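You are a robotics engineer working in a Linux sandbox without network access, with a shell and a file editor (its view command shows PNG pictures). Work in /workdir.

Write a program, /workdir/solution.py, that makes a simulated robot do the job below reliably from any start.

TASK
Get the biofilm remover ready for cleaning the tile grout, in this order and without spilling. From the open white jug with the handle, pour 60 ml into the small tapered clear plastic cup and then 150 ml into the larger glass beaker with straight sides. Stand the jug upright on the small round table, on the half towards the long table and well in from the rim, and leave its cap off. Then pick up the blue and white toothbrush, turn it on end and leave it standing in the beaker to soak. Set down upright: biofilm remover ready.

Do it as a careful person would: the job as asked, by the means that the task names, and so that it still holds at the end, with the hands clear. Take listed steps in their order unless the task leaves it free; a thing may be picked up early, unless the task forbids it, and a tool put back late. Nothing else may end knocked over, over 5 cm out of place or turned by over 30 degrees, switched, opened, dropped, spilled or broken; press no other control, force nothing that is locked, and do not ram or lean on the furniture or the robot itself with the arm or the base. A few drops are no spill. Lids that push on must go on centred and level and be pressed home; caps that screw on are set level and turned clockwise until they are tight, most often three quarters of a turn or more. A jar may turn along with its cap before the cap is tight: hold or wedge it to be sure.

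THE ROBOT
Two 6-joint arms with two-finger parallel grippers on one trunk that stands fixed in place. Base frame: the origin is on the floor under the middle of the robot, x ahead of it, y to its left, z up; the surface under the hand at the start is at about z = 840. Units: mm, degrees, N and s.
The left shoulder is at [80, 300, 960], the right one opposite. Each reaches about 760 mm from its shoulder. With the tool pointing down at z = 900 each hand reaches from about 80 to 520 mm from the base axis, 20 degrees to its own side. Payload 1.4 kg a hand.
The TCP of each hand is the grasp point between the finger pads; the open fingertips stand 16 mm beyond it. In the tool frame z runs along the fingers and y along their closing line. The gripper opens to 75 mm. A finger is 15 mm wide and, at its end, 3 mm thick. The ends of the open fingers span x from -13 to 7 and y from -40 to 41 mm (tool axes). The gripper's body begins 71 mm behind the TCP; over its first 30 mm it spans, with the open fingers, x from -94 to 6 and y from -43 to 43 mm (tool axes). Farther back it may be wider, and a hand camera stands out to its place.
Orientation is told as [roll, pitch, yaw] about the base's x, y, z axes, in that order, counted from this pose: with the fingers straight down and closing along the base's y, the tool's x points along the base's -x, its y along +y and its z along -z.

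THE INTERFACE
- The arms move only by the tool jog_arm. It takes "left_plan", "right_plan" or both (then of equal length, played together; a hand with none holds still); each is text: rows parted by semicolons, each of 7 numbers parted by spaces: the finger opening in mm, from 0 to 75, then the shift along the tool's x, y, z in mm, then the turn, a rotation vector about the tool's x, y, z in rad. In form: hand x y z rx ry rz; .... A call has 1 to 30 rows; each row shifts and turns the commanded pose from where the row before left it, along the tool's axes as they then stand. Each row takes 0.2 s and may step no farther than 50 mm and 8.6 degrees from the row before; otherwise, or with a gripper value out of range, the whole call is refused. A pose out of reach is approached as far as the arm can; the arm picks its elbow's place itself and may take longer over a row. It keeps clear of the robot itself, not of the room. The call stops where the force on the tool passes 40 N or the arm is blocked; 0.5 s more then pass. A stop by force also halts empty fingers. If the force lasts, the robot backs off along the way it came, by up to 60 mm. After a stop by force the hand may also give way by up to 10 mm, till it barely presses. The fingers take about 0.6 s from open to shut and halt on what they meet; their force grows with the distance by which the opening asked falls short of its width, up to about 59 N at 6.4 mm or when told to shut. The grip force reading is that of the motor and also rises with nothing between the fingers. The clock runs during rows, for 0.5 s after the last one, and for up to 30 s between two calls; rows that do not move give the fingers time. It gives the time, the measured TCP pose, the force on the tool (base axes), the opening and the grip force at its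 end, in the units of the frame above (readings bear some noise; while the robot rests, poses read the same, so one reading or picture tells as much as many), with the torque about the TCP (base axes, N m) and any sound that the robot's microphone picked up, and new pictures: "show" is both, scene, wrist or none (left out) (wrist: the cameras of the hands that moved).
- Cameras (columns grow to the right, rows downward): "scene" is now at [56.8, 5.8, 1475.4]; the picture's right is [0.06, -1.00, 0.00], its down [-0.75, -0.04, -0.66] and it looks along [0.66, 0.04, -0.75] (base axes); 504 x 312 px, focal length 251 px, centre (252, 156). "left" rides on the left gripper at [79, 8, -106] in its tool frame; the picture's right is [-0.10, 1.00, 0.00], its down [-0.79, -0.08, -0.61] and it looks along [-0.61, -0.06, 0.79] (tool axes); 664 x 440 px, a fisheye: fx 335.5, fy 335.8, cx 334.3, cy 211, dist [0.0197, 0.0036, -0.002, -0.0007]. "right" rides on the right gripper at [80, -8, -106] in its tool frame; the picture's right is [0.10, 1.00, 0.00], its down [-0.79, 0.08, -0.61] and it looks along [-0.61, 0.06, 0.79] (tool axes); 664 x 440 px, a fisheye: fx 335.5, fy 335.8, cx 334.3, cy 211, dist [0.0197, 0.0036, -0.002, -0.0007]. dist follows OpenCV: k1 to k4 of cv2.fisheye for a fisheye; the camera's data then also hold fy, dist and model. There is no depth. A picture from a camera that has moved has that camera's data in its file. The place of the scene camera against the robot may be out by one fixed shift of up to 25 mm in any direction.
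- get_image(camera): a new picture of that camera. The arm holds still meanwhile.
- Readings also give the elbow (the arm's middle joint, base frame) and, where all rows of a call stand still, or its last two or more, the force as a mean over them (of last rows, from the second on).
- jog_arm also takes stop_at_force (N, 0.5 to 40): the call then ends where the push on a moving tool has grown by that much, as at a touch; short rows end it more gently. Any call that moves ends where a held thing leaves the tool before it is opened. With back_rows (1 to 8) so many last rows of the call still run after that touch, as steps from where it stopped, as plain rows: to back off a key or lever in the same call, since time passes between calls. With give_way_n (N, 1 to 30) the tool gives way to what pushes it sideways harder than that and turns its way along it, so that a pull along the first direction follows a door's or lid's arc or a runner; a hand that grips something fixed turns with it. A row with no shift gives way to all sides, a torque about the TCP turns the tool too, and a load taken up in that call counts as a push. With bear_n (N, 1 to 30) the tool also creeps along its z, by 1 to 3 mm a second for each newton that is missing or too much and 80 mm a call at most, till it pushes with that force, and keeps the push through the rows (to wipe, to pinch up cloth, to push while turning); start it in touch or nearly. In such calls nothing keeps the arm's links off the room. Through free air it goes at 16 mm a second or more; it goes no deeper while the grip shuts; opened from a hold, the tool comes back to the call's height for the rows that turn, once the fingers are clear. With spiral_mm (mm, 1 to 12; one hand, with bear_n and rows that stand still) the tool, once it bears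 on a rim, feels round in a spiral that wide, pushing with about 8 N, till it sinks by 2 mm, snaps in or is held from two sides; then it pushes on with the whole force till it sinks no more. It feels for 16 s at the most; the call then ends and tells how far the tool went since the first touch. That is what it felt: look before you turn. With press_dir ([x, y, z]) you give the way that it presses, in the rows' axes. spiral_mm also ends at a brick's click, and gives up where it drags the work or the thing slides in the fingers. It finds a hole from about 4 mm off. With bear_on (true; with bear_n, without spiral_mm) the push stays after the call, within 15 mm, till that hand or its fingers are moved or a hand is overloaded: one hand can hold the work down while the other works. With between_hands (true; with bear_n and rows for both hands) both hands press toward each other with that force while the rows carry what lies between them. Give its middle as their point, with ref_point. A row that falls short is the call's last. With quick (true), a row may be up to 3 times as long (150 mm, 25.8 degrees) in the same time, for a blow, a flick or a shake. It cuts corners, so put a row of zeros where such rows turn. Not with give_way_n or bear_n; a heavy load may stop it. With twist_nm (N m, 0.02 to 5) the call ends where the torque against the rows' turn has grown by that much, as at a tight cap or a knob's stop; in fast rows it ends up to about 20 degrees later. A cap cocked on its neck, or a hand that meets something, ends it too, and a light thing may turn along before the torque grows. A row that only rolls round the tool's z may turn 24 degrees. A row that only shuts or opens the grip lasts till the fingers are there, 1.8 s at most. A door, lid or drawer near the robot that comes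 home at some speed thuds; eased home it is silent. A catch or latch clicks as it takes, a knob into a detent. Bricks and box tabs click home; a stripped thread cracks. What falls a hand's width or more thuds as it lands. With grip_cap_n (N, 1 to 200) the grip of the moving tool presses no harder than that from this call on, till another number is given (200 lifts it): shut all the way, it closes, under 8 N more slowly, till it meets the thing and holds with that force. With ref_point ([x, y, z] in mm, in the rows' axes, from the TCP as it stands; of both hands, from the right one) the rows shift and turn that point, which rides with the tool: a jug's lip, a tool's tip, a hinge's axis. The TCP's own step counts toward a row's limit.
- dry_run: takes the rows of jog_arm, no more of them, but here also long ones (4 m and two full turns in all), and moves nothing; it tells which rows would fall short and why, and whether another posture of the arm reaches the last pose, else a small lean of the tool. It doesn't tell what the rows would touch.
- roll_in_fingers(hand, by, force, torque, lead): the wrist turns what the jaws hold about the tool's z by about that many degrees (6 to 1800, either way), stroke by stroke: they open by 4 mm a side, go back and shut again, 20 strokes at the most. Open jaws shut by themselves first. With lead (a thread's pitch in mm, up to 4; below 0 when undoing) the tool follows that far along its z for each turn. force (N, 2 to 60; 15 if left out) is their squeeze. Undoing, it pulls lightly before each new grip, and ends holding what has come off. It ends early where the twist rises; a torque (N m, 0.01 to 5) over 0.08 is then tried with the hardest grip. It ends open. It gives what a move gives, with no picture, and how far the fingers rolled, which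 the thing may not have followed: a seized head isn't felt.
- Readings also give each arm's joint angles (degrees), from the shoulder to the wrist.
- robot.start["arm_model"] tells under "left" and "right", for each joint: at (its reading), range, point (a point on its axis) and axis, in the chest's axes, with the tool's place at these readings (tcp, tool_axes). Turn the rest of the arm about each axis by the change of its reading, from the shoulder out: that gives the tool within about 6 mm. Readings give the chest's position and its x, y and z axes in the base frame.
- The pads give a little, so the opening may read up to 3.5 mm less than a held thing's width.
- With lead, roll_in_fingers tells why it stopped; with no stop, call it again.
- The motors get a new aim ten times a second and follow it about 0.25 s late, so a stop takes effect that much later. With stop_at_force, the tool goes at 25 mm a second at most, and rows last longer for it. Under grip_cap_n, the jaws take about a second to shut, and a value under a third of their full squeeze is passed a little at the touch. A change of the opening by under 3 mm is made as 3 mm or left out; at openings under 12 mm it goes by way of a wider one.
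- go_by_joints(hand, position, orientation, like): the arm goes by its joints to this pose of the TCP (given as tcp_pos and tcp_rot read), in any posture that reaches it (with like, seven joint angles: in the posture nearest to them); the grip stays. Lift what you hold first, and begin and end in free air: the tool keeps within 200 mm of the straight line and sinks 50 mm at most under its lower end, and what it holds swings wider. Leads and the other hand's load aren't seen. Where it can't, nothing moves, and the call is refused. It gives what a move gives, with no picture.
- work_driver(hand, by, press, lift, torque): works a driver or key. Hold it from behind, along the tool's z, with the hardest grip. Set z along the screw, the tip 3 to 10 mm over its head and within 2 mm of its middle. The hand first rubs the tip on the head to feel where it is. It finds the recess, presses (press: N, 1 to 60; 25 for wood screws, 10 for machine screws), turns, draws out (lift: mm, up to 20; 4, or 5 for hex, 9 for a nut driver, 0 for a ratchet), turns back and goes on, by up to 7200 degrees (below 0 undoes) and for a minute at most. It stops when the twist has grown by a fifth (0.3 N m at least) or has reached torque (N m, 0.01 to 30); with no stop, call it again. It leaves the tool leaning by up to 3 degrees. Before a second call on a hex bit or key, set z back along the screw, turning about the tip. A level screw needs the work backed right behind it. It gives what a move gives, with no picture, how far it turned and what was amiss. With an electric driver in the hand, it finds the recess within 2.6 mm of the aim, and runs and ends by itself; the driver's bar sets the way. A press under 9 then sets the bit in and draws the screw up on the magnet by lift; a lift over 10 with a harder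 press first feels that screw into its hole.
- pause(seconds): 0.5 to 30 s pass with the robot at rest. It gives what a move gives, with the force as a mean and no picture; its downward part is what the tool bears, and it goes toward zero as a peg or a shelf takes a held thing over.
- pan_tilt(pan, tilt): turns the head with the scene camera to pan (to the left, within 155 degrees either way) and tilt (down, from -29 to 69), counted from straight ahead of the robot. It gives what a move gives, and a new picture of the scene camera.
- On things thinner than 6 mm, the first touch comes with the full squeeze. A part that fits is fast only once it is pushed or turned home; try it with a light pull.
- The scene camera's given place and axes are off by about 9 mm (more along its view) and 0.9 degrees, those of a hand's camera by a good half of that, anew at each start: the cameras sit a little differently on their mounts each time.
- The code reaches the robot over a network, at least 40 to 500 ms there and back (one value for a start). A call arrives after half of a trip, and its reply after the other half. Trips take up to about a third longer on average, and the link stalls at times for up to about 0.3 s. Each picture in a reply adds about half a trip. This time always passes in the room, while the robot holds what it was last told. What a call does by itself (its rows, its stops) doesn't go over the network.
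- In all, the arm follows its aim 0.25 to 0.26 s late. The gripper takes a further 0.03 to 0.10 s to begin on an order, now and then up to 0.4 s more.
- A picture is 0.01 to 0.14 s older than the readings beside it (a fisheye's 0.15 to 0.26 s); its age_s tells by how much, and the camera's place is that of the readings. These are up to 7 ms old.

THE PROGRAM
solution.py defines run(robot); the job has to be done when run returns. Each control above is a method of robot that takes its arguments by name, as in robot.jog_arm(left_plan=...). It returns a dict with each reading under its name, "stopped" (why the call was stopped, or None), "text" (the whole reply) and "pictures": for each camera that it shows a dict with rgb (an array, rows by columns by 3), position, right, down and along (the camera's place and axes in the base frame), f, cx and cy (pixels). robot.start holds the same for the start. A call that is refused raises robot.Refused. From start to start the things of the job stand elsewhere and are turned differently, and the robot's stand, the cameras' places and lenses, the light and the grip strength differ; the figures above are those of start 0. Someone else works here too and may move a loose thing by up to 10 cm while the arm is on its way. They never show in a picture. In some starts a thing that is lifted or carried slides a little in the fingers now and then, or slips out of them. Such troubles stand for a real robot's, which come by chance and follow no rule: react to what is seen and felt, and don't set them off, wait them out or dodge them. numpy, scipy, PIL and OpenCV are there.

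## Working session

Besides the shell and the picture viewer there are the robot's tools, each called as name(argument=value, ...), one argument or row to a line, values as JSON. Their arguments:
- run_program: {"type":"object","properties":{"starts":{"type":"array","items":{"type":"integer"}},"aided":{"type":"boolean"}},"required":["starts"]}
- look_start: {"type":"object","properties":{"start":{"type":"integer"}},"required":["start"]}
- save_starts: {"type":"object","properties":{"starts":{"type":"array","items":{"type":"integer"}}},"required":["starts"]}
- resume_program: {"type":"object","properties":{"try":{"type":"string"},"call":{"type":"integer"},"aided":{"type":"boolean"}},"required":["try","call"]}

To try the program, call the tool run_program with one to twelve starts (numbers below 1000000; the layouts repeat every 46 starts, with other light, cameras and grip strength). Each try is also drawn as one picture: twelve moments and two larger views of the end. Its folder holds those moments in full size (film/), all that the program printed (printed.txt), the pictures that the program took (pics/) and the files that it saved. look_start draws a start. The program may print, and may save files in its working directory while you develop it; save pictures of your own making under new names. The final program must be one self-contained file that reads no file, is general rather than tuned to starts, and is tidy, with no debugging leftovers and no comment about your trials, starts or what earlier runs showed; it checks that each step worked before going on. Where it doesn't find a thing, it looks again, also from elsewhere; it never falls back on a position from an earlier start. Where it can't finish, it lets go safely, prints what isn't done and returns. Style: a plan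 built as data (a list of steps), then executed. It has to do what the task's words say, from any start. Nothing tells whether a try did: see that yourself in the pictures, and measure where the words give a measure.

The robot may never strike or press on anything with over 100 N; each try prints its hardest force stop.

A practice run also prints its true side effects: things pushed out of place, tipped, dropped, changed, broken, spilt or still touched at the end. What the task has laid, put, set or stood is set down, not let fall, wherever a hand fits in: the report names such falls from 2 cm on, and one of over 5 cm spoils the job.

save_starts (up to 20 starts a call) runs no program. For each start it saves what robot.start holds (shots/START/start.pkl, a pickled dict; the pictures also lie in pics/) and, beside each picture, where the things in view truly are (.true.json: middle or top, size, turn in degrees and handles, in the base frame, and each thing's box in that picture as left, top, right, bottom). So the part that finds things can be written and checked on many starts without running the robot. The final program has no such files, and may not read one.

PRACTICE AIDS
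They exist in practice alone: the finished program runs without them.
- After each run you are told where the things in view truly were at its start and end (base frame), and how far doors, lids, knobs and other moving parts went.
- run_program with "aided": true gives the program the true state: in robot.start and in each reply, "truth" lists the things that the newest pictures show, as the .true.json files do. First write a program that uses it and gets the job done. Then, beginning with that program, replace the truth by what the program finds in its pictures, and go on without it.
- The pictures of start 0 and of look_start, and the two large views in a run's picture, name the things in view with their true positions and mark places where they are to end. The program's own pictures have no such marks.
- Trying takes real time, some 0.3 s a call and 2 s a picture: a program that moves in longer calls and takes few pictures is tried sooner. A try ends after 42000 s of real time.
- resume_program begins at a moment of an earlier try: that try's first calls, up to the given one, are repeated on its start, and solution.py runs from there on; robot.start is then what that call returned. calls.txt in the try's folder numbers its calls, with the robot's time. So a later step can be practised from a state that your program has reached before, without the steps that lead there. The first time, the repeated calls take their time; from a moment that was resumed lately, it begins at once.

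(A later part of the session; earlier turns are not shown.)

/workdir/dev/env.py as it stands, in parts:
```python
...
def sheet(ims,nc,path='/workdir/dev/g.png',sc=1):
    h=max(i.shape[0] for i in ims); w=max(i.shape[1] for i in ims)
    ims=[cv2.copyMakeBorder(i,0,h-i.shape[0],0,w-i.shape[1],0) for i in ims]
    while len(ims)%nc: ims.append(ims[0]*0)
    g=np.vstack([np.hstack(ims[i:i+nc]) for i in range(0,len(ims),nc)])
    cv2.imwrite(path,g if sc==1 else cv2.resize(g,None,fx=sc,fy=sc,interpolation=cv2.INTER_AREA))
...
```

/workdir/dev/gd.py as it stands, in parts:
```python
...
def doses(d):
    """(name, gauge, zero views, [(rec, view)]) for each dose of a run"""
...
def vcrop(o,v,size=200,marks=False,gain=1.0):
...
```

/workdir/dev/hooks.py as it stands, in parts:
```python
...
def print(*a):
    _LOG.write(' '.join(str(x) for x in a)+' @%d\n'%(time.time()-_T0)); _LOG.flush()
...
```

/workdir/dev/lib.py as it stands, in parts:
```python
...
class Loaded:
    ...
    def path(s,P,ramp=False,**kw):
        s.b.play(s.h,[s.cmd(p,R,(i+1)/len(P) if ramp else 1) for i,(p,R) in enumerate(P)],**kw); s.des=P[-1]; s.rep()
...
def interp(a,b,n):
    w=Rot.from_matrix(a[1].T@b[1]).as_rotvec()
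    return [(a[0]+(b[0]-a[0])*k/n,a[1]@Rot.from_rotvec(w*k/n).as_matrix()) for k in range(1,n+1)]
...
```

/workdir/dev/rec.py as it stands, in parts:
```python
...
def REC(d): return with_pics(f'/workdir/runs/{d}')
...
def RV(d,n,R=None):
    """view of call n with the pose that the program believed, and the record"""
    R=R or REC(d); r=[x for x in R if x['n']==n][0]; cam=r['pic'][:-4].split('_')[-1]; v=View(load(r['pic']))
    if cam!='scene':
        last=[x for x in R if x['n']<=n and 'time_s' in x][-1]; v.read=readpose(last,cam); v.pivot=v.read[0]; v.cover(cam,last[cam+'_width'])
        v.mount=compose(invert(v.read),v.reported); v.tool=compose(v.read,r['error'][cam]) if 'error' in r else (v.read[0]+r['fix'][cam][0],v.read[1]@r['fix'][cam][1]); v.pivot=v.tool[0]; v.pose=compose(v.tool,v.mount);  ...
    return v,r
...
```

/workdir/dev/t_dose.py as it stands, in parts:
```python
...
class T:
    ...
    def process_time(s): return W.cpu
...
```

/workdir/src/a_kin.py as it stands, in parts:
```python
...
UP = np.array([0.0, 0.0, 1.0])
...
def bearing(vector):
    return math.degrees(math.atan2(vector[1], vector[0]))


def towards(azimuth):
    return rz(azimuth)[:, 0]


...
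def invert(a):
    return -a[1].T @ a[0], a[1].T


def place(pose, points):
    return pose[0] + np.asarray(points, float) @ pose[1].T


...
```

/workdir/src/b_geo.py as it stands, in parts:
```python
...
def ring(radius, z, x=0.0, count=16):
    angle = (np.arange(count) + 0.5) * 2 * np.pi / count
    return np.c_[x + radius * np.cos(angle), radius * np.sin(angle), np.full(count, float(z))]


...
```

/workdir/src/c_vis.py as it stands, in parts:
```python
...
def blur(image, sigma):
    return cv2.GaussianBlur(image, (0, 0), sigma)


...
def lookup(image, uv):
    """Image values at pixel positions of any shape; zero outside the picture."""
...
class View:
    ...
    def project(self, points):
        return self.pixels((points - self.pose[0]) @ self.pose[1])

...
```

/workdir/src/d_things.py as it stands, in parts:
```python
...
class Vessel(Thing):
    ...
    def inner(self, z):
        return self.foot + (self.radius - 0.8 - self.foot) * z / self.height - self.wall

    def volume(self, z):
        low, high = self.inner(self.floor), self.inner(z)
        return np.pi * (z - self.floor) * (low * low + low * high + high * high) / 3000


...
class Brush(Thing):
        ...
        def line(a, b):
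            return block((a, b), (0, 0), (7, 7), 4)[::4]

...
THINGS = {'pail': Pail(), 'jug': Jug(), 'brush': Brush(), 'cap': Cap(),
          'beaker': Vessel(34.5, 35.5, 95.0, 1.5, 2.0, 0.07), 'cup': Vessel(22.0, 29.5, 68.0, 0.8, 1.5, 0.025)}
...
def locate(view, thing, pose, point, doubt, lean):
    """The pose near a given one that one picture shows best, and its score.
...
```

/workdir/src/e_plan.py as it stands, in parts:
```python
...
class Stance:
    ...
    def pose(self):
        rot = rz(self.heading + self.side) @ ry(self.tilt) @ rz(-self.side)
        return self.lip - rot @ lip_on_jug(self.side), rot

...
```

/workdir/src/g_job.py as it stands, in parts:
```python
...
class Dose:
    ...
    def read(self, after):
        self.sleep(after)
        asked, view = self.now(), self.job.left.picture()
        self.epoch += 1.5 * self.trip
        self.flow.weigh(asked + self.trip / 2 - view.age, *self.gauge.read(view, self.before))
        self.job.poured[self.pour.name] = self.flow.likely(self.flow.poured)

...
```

View /workdir/dev/g.png

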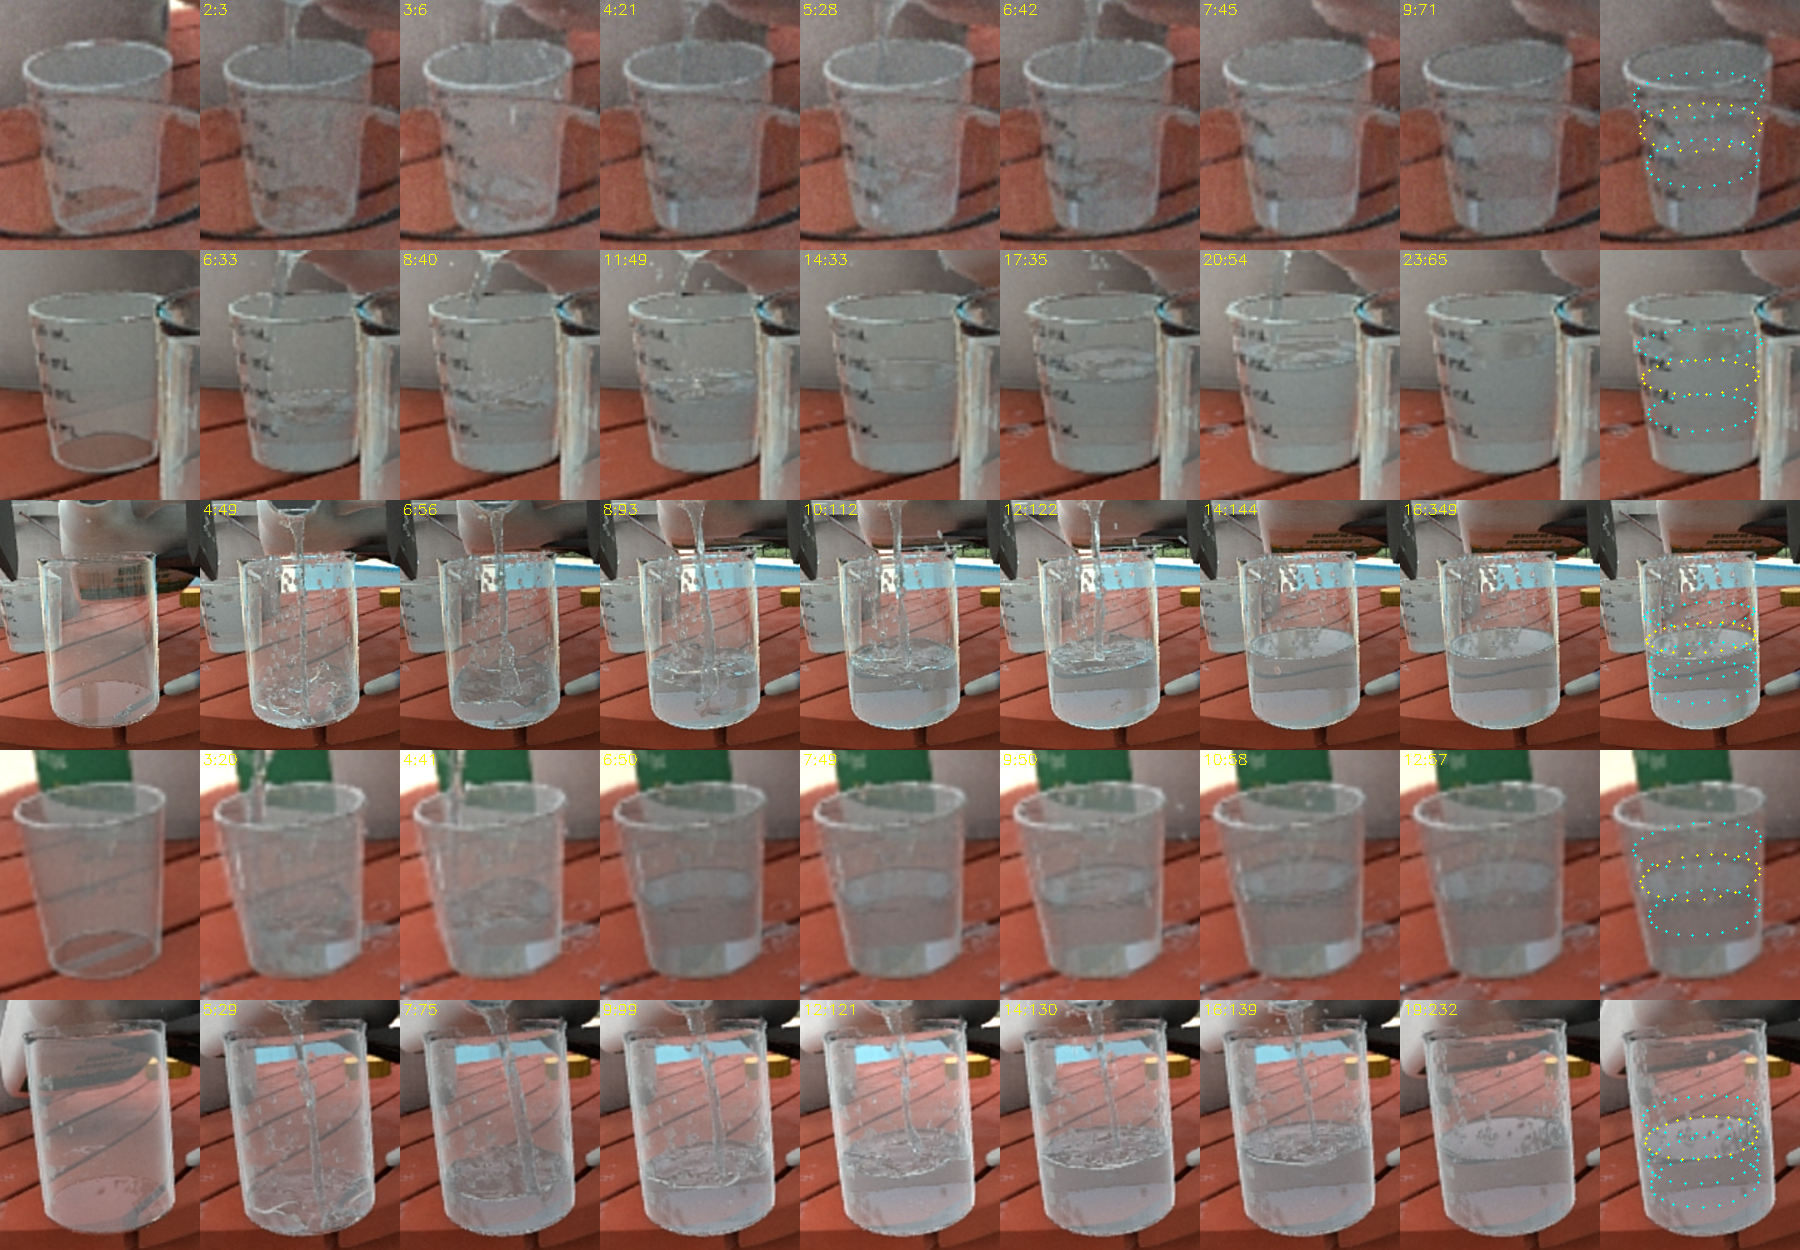

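```bash
cd /workdir && python3 - <<'E'
exec(open('/workdir/dev/gd.py').read())
import copy
ims=[]
for d,ks in (('026_start12',(2,3,4,5,6,7,9)),('026_start19',(3,6,9,11,14,18,23)),('026_start26',(2,3,4,5,7,9,12))):
    o=doses(d)[0]; z=np.mean([np.log(blur(v.rgb,.7)+4) for v in o['zero']],axis=0)
    for mode in (0,1):
        row=[]
        for k in ks:
            v=copy.copy(o['reads'][k][1]); D=np.log(blur(v.rgb,.7)+4)-z
            D-=np.median(D[::3,::3].reshape(-1,3),axis=0)
            if mode: c=blur(D[...,1:].mean(-1)-D[...,0],.8); v.rgb=np.dstack([100+1200*c]*3)
            else: v.rgb=128+700*D
            im=vcrop(o,v,240); cv2.putText(im,'%d:%.0f'%(k,o['reads'][k][0]['dose']['poured']),(2,14),0,.5,(0,255,255),1); row.append(im)
        row.append(vcrop(o,v,240,True)); ims+=row
sheet(ims,8)
E
```

```text
(no output)
```

View /workdir/dev/g.png

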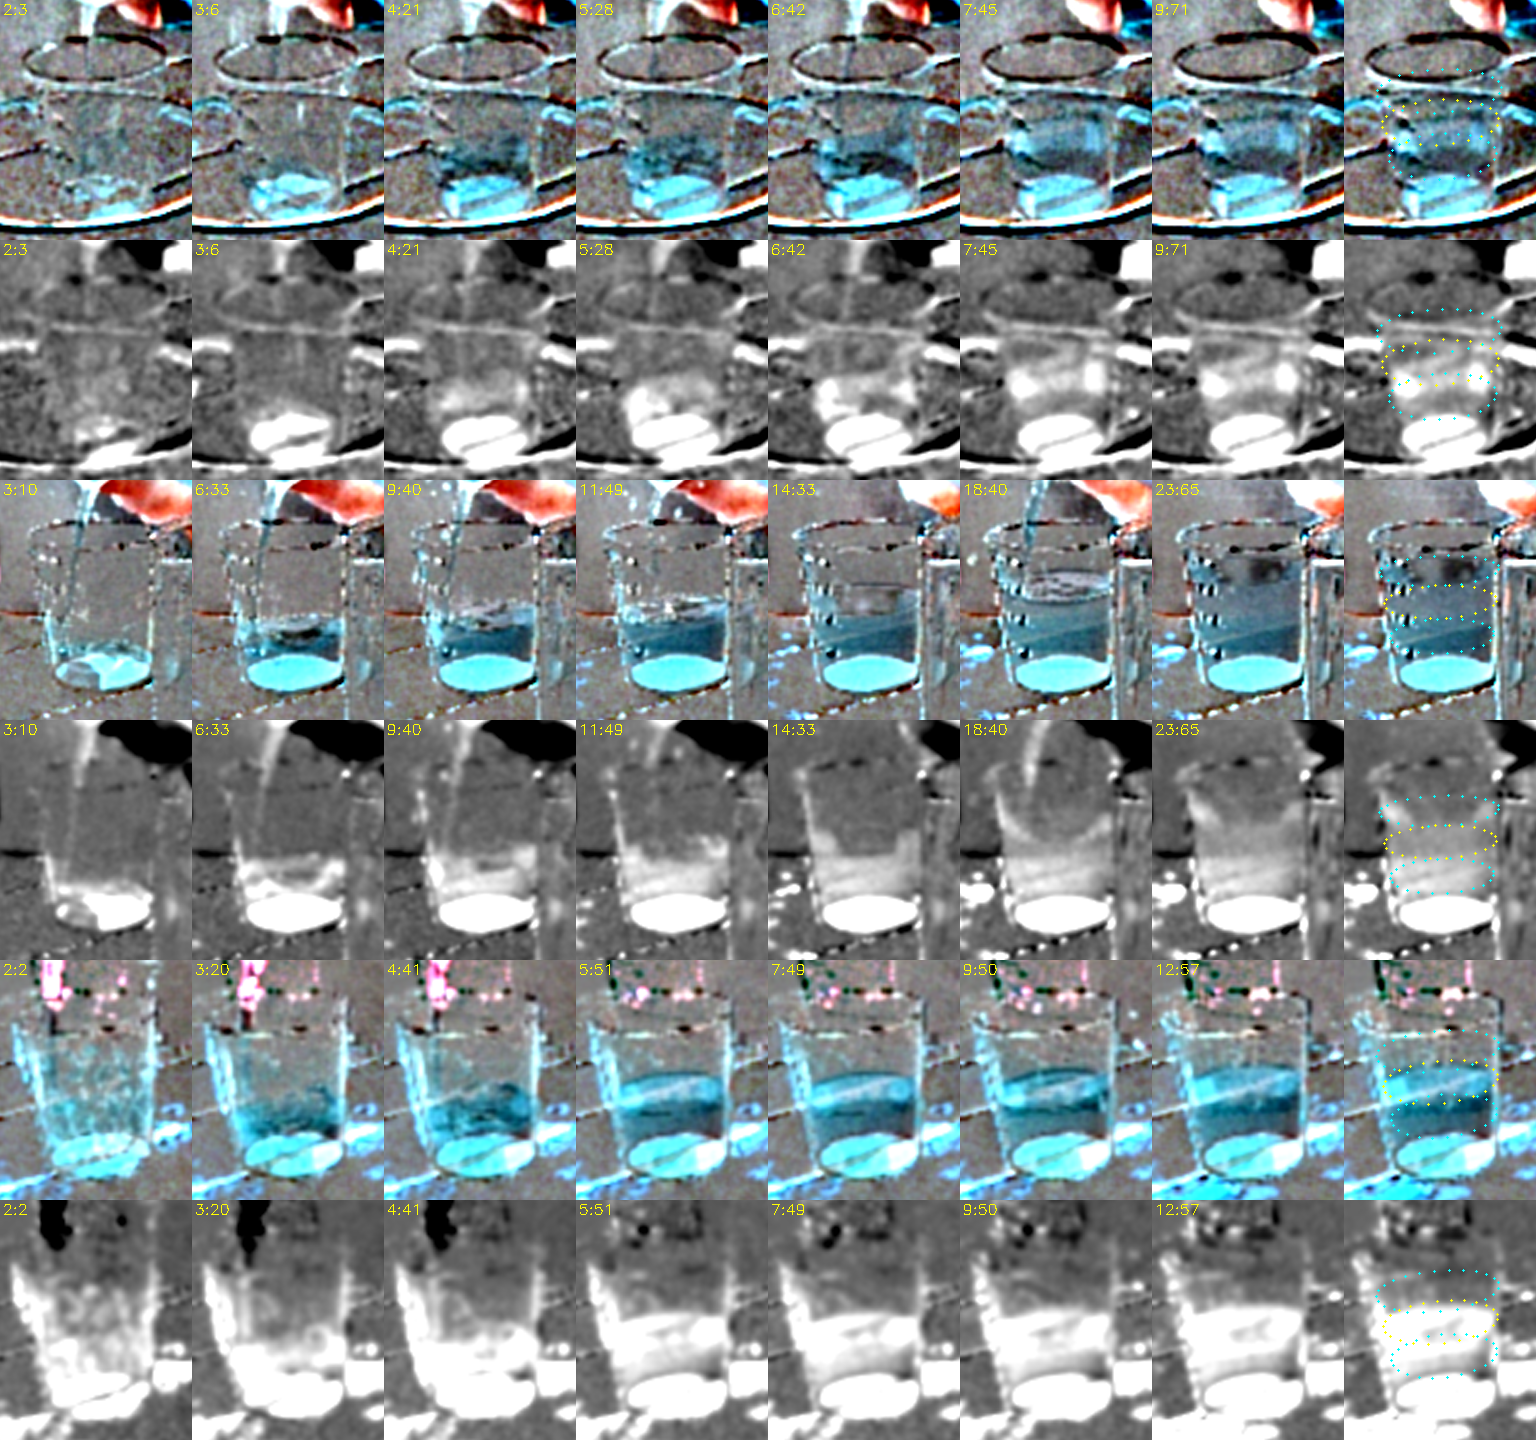

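```bash
cd /workdir && ls runs | grep -E "^02[0-4]" | tr '\n' ' '; cat dev/t_g1.py | head -30; cat > dev/g2.py <<'E'
class Gauge2:
    def __init__(self, view, vessel, pose, amount):
        self.vessel, heights = vessel, np.arange(vessel.floor, vessel.height, 0.5)
        self.levels = heights[vessel.volume(heights) < 1.25 * amount + 20]
        eye = place(invert(pose), view.pose[0])
        ways = np.array([towards(bearing(eye) + 180 + aside) for aside in np.degrees(np.arcsin(np.linspace(-0.85, 0.85, 35)))])
        high = np.arange(vessel.floor + 3, self.levels[-1] + 4, 0.75)[:, None, None]
        wall = vessel.inner(high) * ways + high * UP
        back = (eye - wall) / np.linalg.norm((eye - wall)[..., :2], axis=-1, keepdims=True)
        near = wall[..., 2] - 2 * np.sum(wall[..., :2] * back[..., :2], axis=-1) * back[..., 2] * (vessel.inner(high + 10) / vessel.inner(high))[..., 0] ** 0.5
        self.far, self.near = wall[..., 2].ravel(), near.ravel()
        floor = [ring(k / 10 * vessel.inner(0), vessel.floor, count=4 * k) for k in range(1, 9)]
        self.wall, self.floor = place(pose, wall), place(pose, np.vstack(floor))

    def looks(self, view, points):
        light = np.log(lookup(blur(view.rgb, 0.7), view.project(points)) + 4)
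        return np.stack([light[..., 0] - light[..., 1:].mean(-1), light.mean(-1)], -1)

    def zero(self, views):
        self.empty, self.dry = (np.mean([self.looks(view, part) for view in views], axis=0) for part in (self.wall, self.floor))

    def misfit(self, view):
        change = median_filter(self.looks(view, self.wall) - self.empty, (1, MED, 1)).reshape(-1, 2)
        empty = gaussian_filter(self.empty, (1, 1, 0)).reshape(-1, 2)
        shades = np.c_[np.ones(len(empty)), empty - empty.mean(0)][:, :NS]
        out = []
        for level in self.levels:
            wet, body = (np.clip((level - z) / SOFT + 0.5, 0, 1)[:, None] for z in (self.far, self.near))
            terms = np.c_[wet * shades, body * shades, np.ones(len(empty))]
            if GRAD: terms = np.c_[terms, self.far / 50]
            share = np.linalg.solve(terms.T @ terms + 0.02 * np.eye(terms.shape[1]), terms.T @ change)
            out.append(np.mean(np.square(change - terms @ share), axis=0))
        return np.array(out)
E
cat > dev/t_g2.py <<'E'
exec(open('/workdir/dev/gd.py').read())
from scipy.ndimage import median_filter,gaussian_filter
MED,NS,SOFT,GRAD=7,2,3.0,0
exec(' '.join(sys.argv[1:]))
exec(open('/workdir/dev/g2.py').read())
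ims=[]
for d in ('026_start12','026_start19','026_start26'):
    for o in doses(d):
        g=Gauge2(o['zero'][0],o['vessel'],o['pose'],60 if o['name']=='cup' else 150); g.zero(o['zero']); t=time.process_time()
        M=np.array([g.misfit(v) for r,v in o['reads']]); M=np.log(M+[.003**2,.006**2]); M-=M.min(1,keepdims=True); vol=g.vessel.volume(g.levels)
        T=M[...,0]+.5*M[...,1]; T-=T.min(1,keepdims=True)
        print(d,o['name'],vol[T.argmin(1)].round().astype(int),'cpu %.3f'%((time.process_time()-t)/len(M)))
        for A in (M[...,0],M[...,1],T):
            im=cv2.resize((255*np.exp(-6*A.T[::-1])).astype(np.uint8),(360,260),interpolation=cv2.INTER_NEAREST); im=cv2.applyColorMap(im,cv2.COLORMAP_INFERNO)
            for ml in ((30,60) if o['name']=='cup' else (50,100,150)):
                y=int(260*(1-np.interp(ml,vol,np.linspace(0,1,len(vol))))); cv2.line(im,(0,y),(360,y),(0,160,0))
            ims.append(cv2.copyMakeBorder(im,2,2,2,2,0,value=(255,255,255)))
sheet([ims[3*i+j] for j in range(3) for i in range(len(ims)//3)],len(ims)//3)
E
python3 dev/t_g2.py
```

```text
020_start12 020_start19 020_start20 021_start0 021_start12 021_start31 021_start33 021_start5 021_start8 022_start0 022_start12 022_start31 022_start33 022_start5 022_start8 023_start33 024_start0 024_start1 024_start10 024_start12 024_start13 024_start14 024_start15 024_start2 024_start3 024_start5 024_start8 024_start9 exec(open('/workdir/dev/rec.py').read())
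def wall(v,ves,pose,far,span):
    az=bearing(place(invert(pose),v.pose[0]))+180*far; z=np.arange(0,ves.height,.5); a=np.radians(az+np.linspace(-span,span,41))
    r=ves.inner(z)[:,None]; return place(pose,np.dstack([r*np.cos(a),r*np.sin(a),z[:,None]+0*a]))
ch=lambda x: x[...,0]-x[...,1:].mean(-1)
for d,name in [a.split(':') for a in sys.argv[1:]]:
    d='024_start'+d if d.isdigit() else d; R=REC(d); ves=THINGS[name]
    L=[r for r in R if 'pic' in r and r['pic'].endswith('left.png') and r.get('tag') and r['tag'][0]==name and r['tag'][1] not in(42,'after')]
    v0,r=RV(d,L[0]['n'],R); pose,sc=locate(v0,ves,r['places'][name],np.array([0,0,40.]),10,1.5)
    fl=place(pose,np.vstack([ring(k*ves.inner(2),ves.floor,count=int(40*k)+1) for k in np.arange(.1,.9,.1)]))
    G=[wall(v0,ves,pose,1,55),wall(v0,ves,pose,0,50),fl]
    get=lambda v:[lookup(blur(v.field('light'),.7),v.project(g)) for g in G]
    P0=get(v0); last=P0; print(d,name,'empty chroma far %.2f near %.2f floor %.2f'%tuple(np.median(ch(p[:60])) for p in P0))
    for r in L[1:]:
        v,_=RV(d,r['n'],R); P=get(v); D=[p-q for p,q in zip(P,P0)]; C=[p-q for p,q in zip(P,last)]; last=P
        out=[]
        for k in(0,1):
            prof=-np.median(ch(D[k]),axis=1); e=np.array([prof[max(0,i-8):i].mean()-prof[i+1:i+9].mean() for i in range(3,120)]); out.append('z %4.1f %.3f'%((e.argmax()+3)/2,e.max()))
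        f=D[2].mean(1); c=C[2].mean(1)
        print('  ',r['n'],r['tag'][1],'far',out[0],'near',out[1],'floor chroma %.3f sd %.3f | step chroma %.3f sd %.3f'%(ch(D[2]).mean()-np.median(ch(D[0][40:100])),f.std(),ch(C[2]).mean()-np.median(ch(C[0][40:100])),c.std()))
026_start12 cup [80 87 27 10 57 27 65 46 45 45] cpu 0.047
026_start19 cup [25 52 34 37 13 31 47 41 45 48 50 52 60 60 60 59 59 71 77 87 93 95 95 92] cpu 0.050
026_start19 beaker [206 206 206 206 206 206 206  65  93 105 165 108 168 123 141 141 139] cpu 0.062
026_start26 cup [95 24 74 56 65 51 51 51 51 54 60 60 58] cpu 0.048
026_start26 beaker [153 189 192 191 203 206 206 175 177 173 191 199 204 206 206 206 137 149 149 149] cpu 0.066
```

View /workdir/dev/g.png

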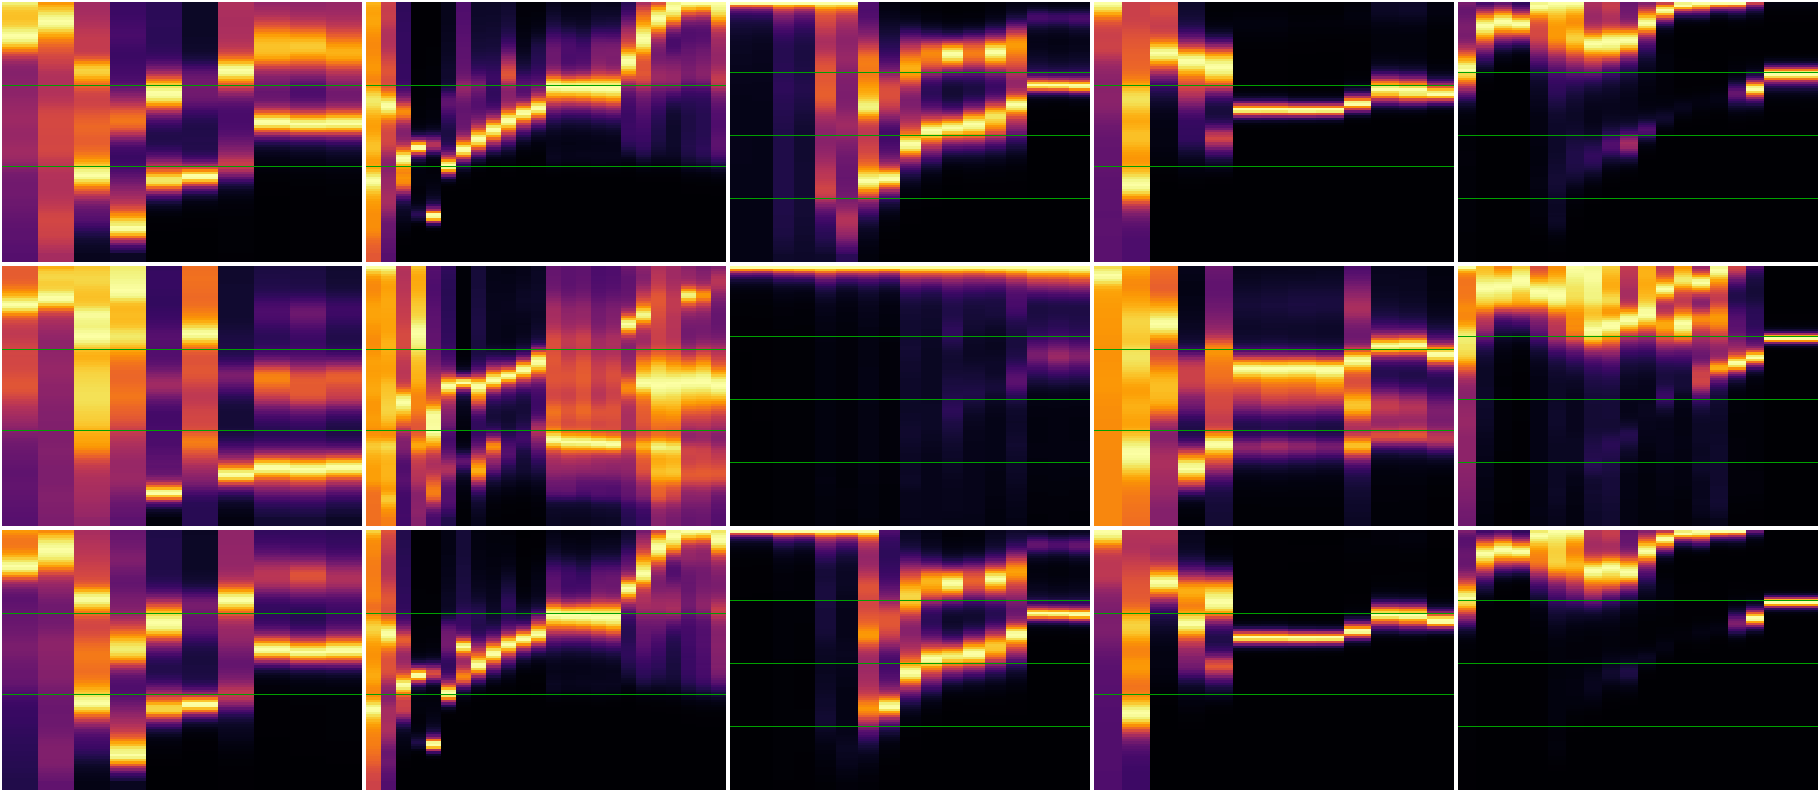

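```bash
cd /workdir && cat >> dev/gd.py <<'E'
def old_doses(d):
    R=REC(d); out=[]
    for name in ('cup','beaker'):
        L=[r for r in R if 'pic' in r and r['pic'].endswith('left.png') and r.get('tag') and r['tag'][0]==name and r['tag'][1] not in(42,'after')]
        if len(L)<4: continue
        v0,r=RV(d,L[0]['n'],R); pose,sc=locate(v0,THINGS[name],r['places'][name],np.array([0,0,40.]),10,1.5)
        if sc>.25: out.append(dict(run=d,name=name,zero=[v0],pose=pose,vessel=THINGS[name],reads=[(r,RV(d,r['n'],R)[0]) for r in L[1:]]))
    return out
def all_doses():
    p='/tmp/doses.pkl'
    runs=[os.path.basename(x) for x in sorted(glob.glob('/workdir/runs/0*')) if os.path.basename(x)[:3]=='024' or os.path.basename(x)[:3]>='026']
    for d in runs:
        for o in (old_doses(d) if d<'025' else doses(d)): yield o
E
python3 - <<'E'
exec(open('/workdir/dev/gd.py').read())
ims=[]
for o in all_doses():
    if o['run']>'025': continue
    n=len(o['reads']); g=110/np.mean(vcrop(o,o['zero'][0]))
    row=[vcrop(o,o['reads'][int(k)][1],170,False,g) for k in np.linspace(n*.4,n-1,3)]+[vcrop(o,o['reads'][-1][1],170,True,g)]
    cv2.putText(row[0],o['run'][9:],(2,14),0,.5,(0,255,255),1)
    ims+=row; print(o['run'],o['name'],n,end='; ')
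sheet(ims,12)
E
```

```text
024_start0 cup 20; 024_start0 beaker 12; 024_start1 cup 19; 024_start1 beaker 10; 024_start10 cup 19; 024_start10 beaker 9; 024_start12 cup 21; 024_start12 beaker 11; 024_start13 cup 21; 024_start14 cup 19; 024_start14 beaker 8; 024_start15 cup 16; 024_start15 beaker 8; 024_start2 cup 19; 024_start5 cup 18; 024_start5 beaker 9; 024_start8 beaker 28; 
```

View /workdir/dev/g.png

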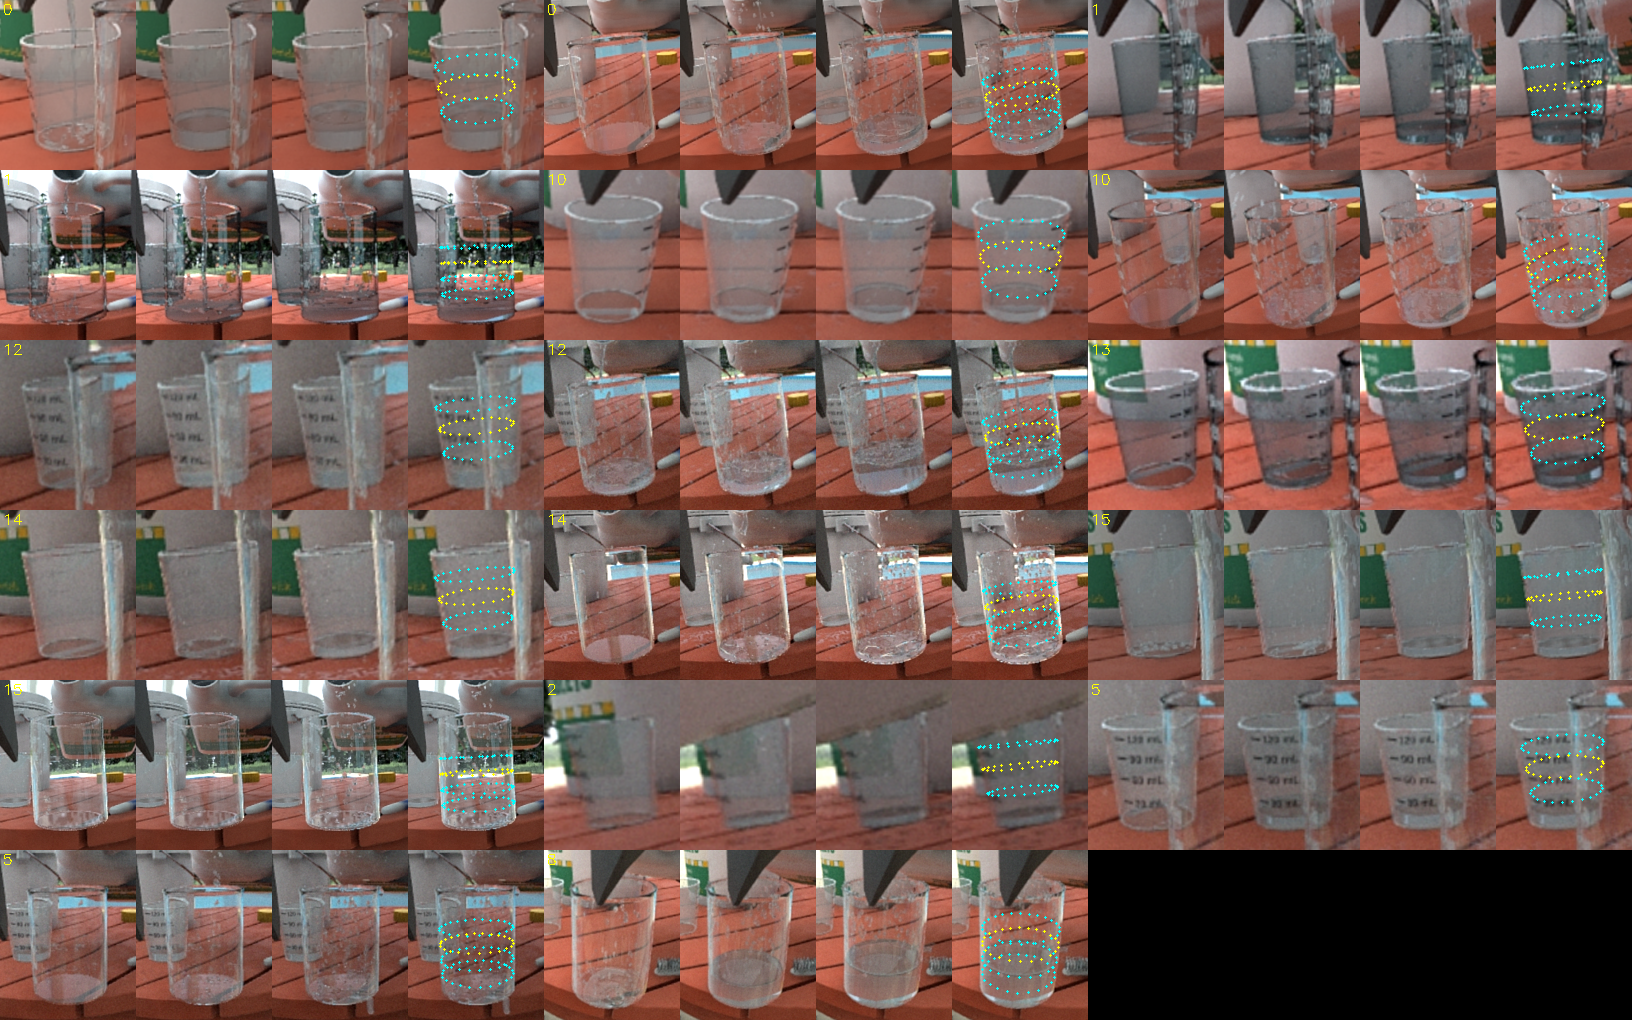

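```bash
cd /workdir && cat > /tmp/co.py <<'E'
exec(open('/workdir/dev/gd.py').read())
from scipy.ndimage import median_filter,gaussian_filter
MED,NS,SOFT,GRAD=7,2,3.0,0
exec(open('/workdir/dev/g2.py').read())
K={('026_start12','cup'):[(9,45),(5,27)],('026_start19','cup'):[(14,60),(9,48),(6,35)],('026_start19','beaker'):[(16,140),(9,105)],('026_start26','cup'):[(7,51),(4,41)],('026_start26','beaker'):[(19,149),(9,95),(12,118)],('024_start8','beaker'):[(27,100)],('024_start12','beaker'):[(10,60)],('024_start0','cup'):[(19,15)],('024_start5','cup'):[(17,17)],('024_start13','cup'):[(20,15)],('024_start1','cup'):[(18,12)],('024_start1','beaker'):[(9,40)]}
np.set_printoptions(precision=2)
for o in all_doses():
    for k,ml in K.get((o['run'],o['name']),[]):
        g=Gauge2(o['zero'][0],o['vessel'],o['pose'],60 if o['name']=='cup' else 150); g.zero(o['zero'])
        z=np.interp(ml,g.vessel.volume(g.levels),g.levels); v=o['reads'][k][1]
        ch=-median_filter(g.looks(v,g.wall)-g.empty,(1,7,1)).reshape(-1,2)[:,0]; e=g.empty.reshape(-1,2)[:,0]
        out=''
        for nm,m in (('A',(g.far>z+3)&(g.far<z+12)),('S',(g.far<z-1.5)&(g.near>z+1.5)),('B',g.near<z-1.5)):
            out+=' | %s C0 %.2f..%.2f d %.3f sd %.3f'%(nm,*np.percentile(e[m],[10,90]),ch[m].mean(),ch[m].std()) if m.sum()>20 else ' | -'
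        fl=g.dry[:,0].mean(); print(o['run'][2:],o['name'][:3],ml,out,'| floor %.2f d %.2f'%(fl,fl-g.looks(v,g.floor)[:,0].mean()))
E
python3 /tmp/co.py
```

```text
4_start0 cup 15  | A C0 0.22..0.29 d 0.088 sd 0.060 | S C0 0.16..0.28 d 0.037 sd 0.037 | - | floor 0.46 d 0.37
4_start1 cup 12  | A C0 -0.06..0.17 d 0.014 sd 0.017 | S C0 0.14..0.21 d 0.114 sd 0.079 | - | floor 0.35 d 0.46
4_start1 bea 40  | A C0 0.27..0.52 d 0.048 sd 0.045 | S C0 0.35..0.55 d 0.267 sd 0.109 | - | floor 0.54 d 0.33
4_start12 bea 60  | A C0 0.44..0.58 d 0.318 sd 0.116 | S C0 0.43..0.60 d 0.447 sd 0.061 | - | floor 0.22 d 0.19
4_start13 cup 15  | A C0 0.19..0.32 d 0.016 sd 0.021 | S C0 0.13..0.30 d 0.179 sd 0.099 | - | floor 0.43 d 0.37
4_start5 cup 17  | A C0 -0.02..0.12 d 0.004 sd 0.009 | S C0 0.05..0.12 d 0.048 sd 0.046 | - | floor 0.22 d 0.20
4_start8 bea 100  | A C0 0.50..0.64 d 0.095 sd 0.057 | S C0 0.48..0.66 d 0.394 sd 0.049 | - | floor 0.41 d 0.20
6_start12 cup 45  | A C0 0.05..0.11 d 0.036 sd 0.026 | S C0 0.08..0.14 d 0.089 sd 0.034 | B C0 0.11..0.17 d 0.043 sd 0.020 | floor 0.20 d 0.17
6_start12 cup 27  | A C0 0.06..0.14 d 0.006 sd 0.009 | S C0 0.11..0.15 d 0.084 sd 0.036 | - | floor 0.20 d 0.19
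6_start19 cup 60  | A C0 0.00..0.02 d 0.004 sd 0.005 | S C0 0.00..0.02 d 0.022 sd 0.027 | B C0 0.04..0.12 d 0.086 sd 0.018 | floor 0.29 d 0.30
6_start19 cup 48  | A C0 -0.00..0.02 d 0.003 sd 0.006 | S C0 0.01..0.06 d 0.042 sd 0.028 | B C0 0.08..0.13 d 0.099 sd 0.021 | floor 0.29 d 0.32
6_start19 cup 35  | A C0 0.00..0.02 d -0.003 sd 0.005 | S C0 0.04..0.10 d 0.055 sd 0.030 | B C0 0.08..0.18 d 0.110 sd 0.040 | floor 0.29 d 0.32
6_start19 bea 140  | A C0 0.12..0.33 d 0.038 sd 0.026 | S C0 0.14..0.22 d 0.195 sd 0.030 | B C0 0.16..0.27 d 0.190 sd 0.048 | floor 0.17 d 0.16
6_start19 bea 105  | A C0 0.14..0.26 d 0.019 sd 0.057 | S C0 0.13..0.26 d 0.192 sd 0.068 | B C0 0.18..0.27 d 0.247 sd 0.043 | floor 0.17 d 0.18
6_start26 cup 51  | A C0 0.08..0.20 d 0.016 sd 0.014 | S C0 0.13..0.21 d 0.141 sd 0.037 | B C0 0.19..0.23 d 0.086 sd 0.032 | floor 0.29 d 0.26
6_start26 cup 41  | A C0 0.11..0.22 d 0.035 sd 0.021 | S C0 0.13..0.22 d 0.118 sd 0.041 | B C0 0.18..0.24 d 0.160 sd 0.036 | floor 0.29 d 0.28
6_start26 bea 149  | A C0 0.14..0.26 d -0.012 sd 0.042 | S C0 0.13..0.23 d 0.159 sd 0.041 | B C0 0.21..0.28 d 0.189 sd 0.036 | floor 0.23 d 0.17
6_start26 bea 95  | A C0 0.12..0.21 d -0.041 sd 0.049 | S C0 0.16..0.28 d 0.188 sd 0.053 | - | floor 0.23 d 0.20
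6_start26 bea 118  | A C0 0.09..0.17 d -0.073 sd 0.041 | S C0 0.16..0.27 d 0.182 sd 0.045 | B C0 0.25..0.29 d 0.230 sd 0.029 | floor 0.23 d 0.20
```

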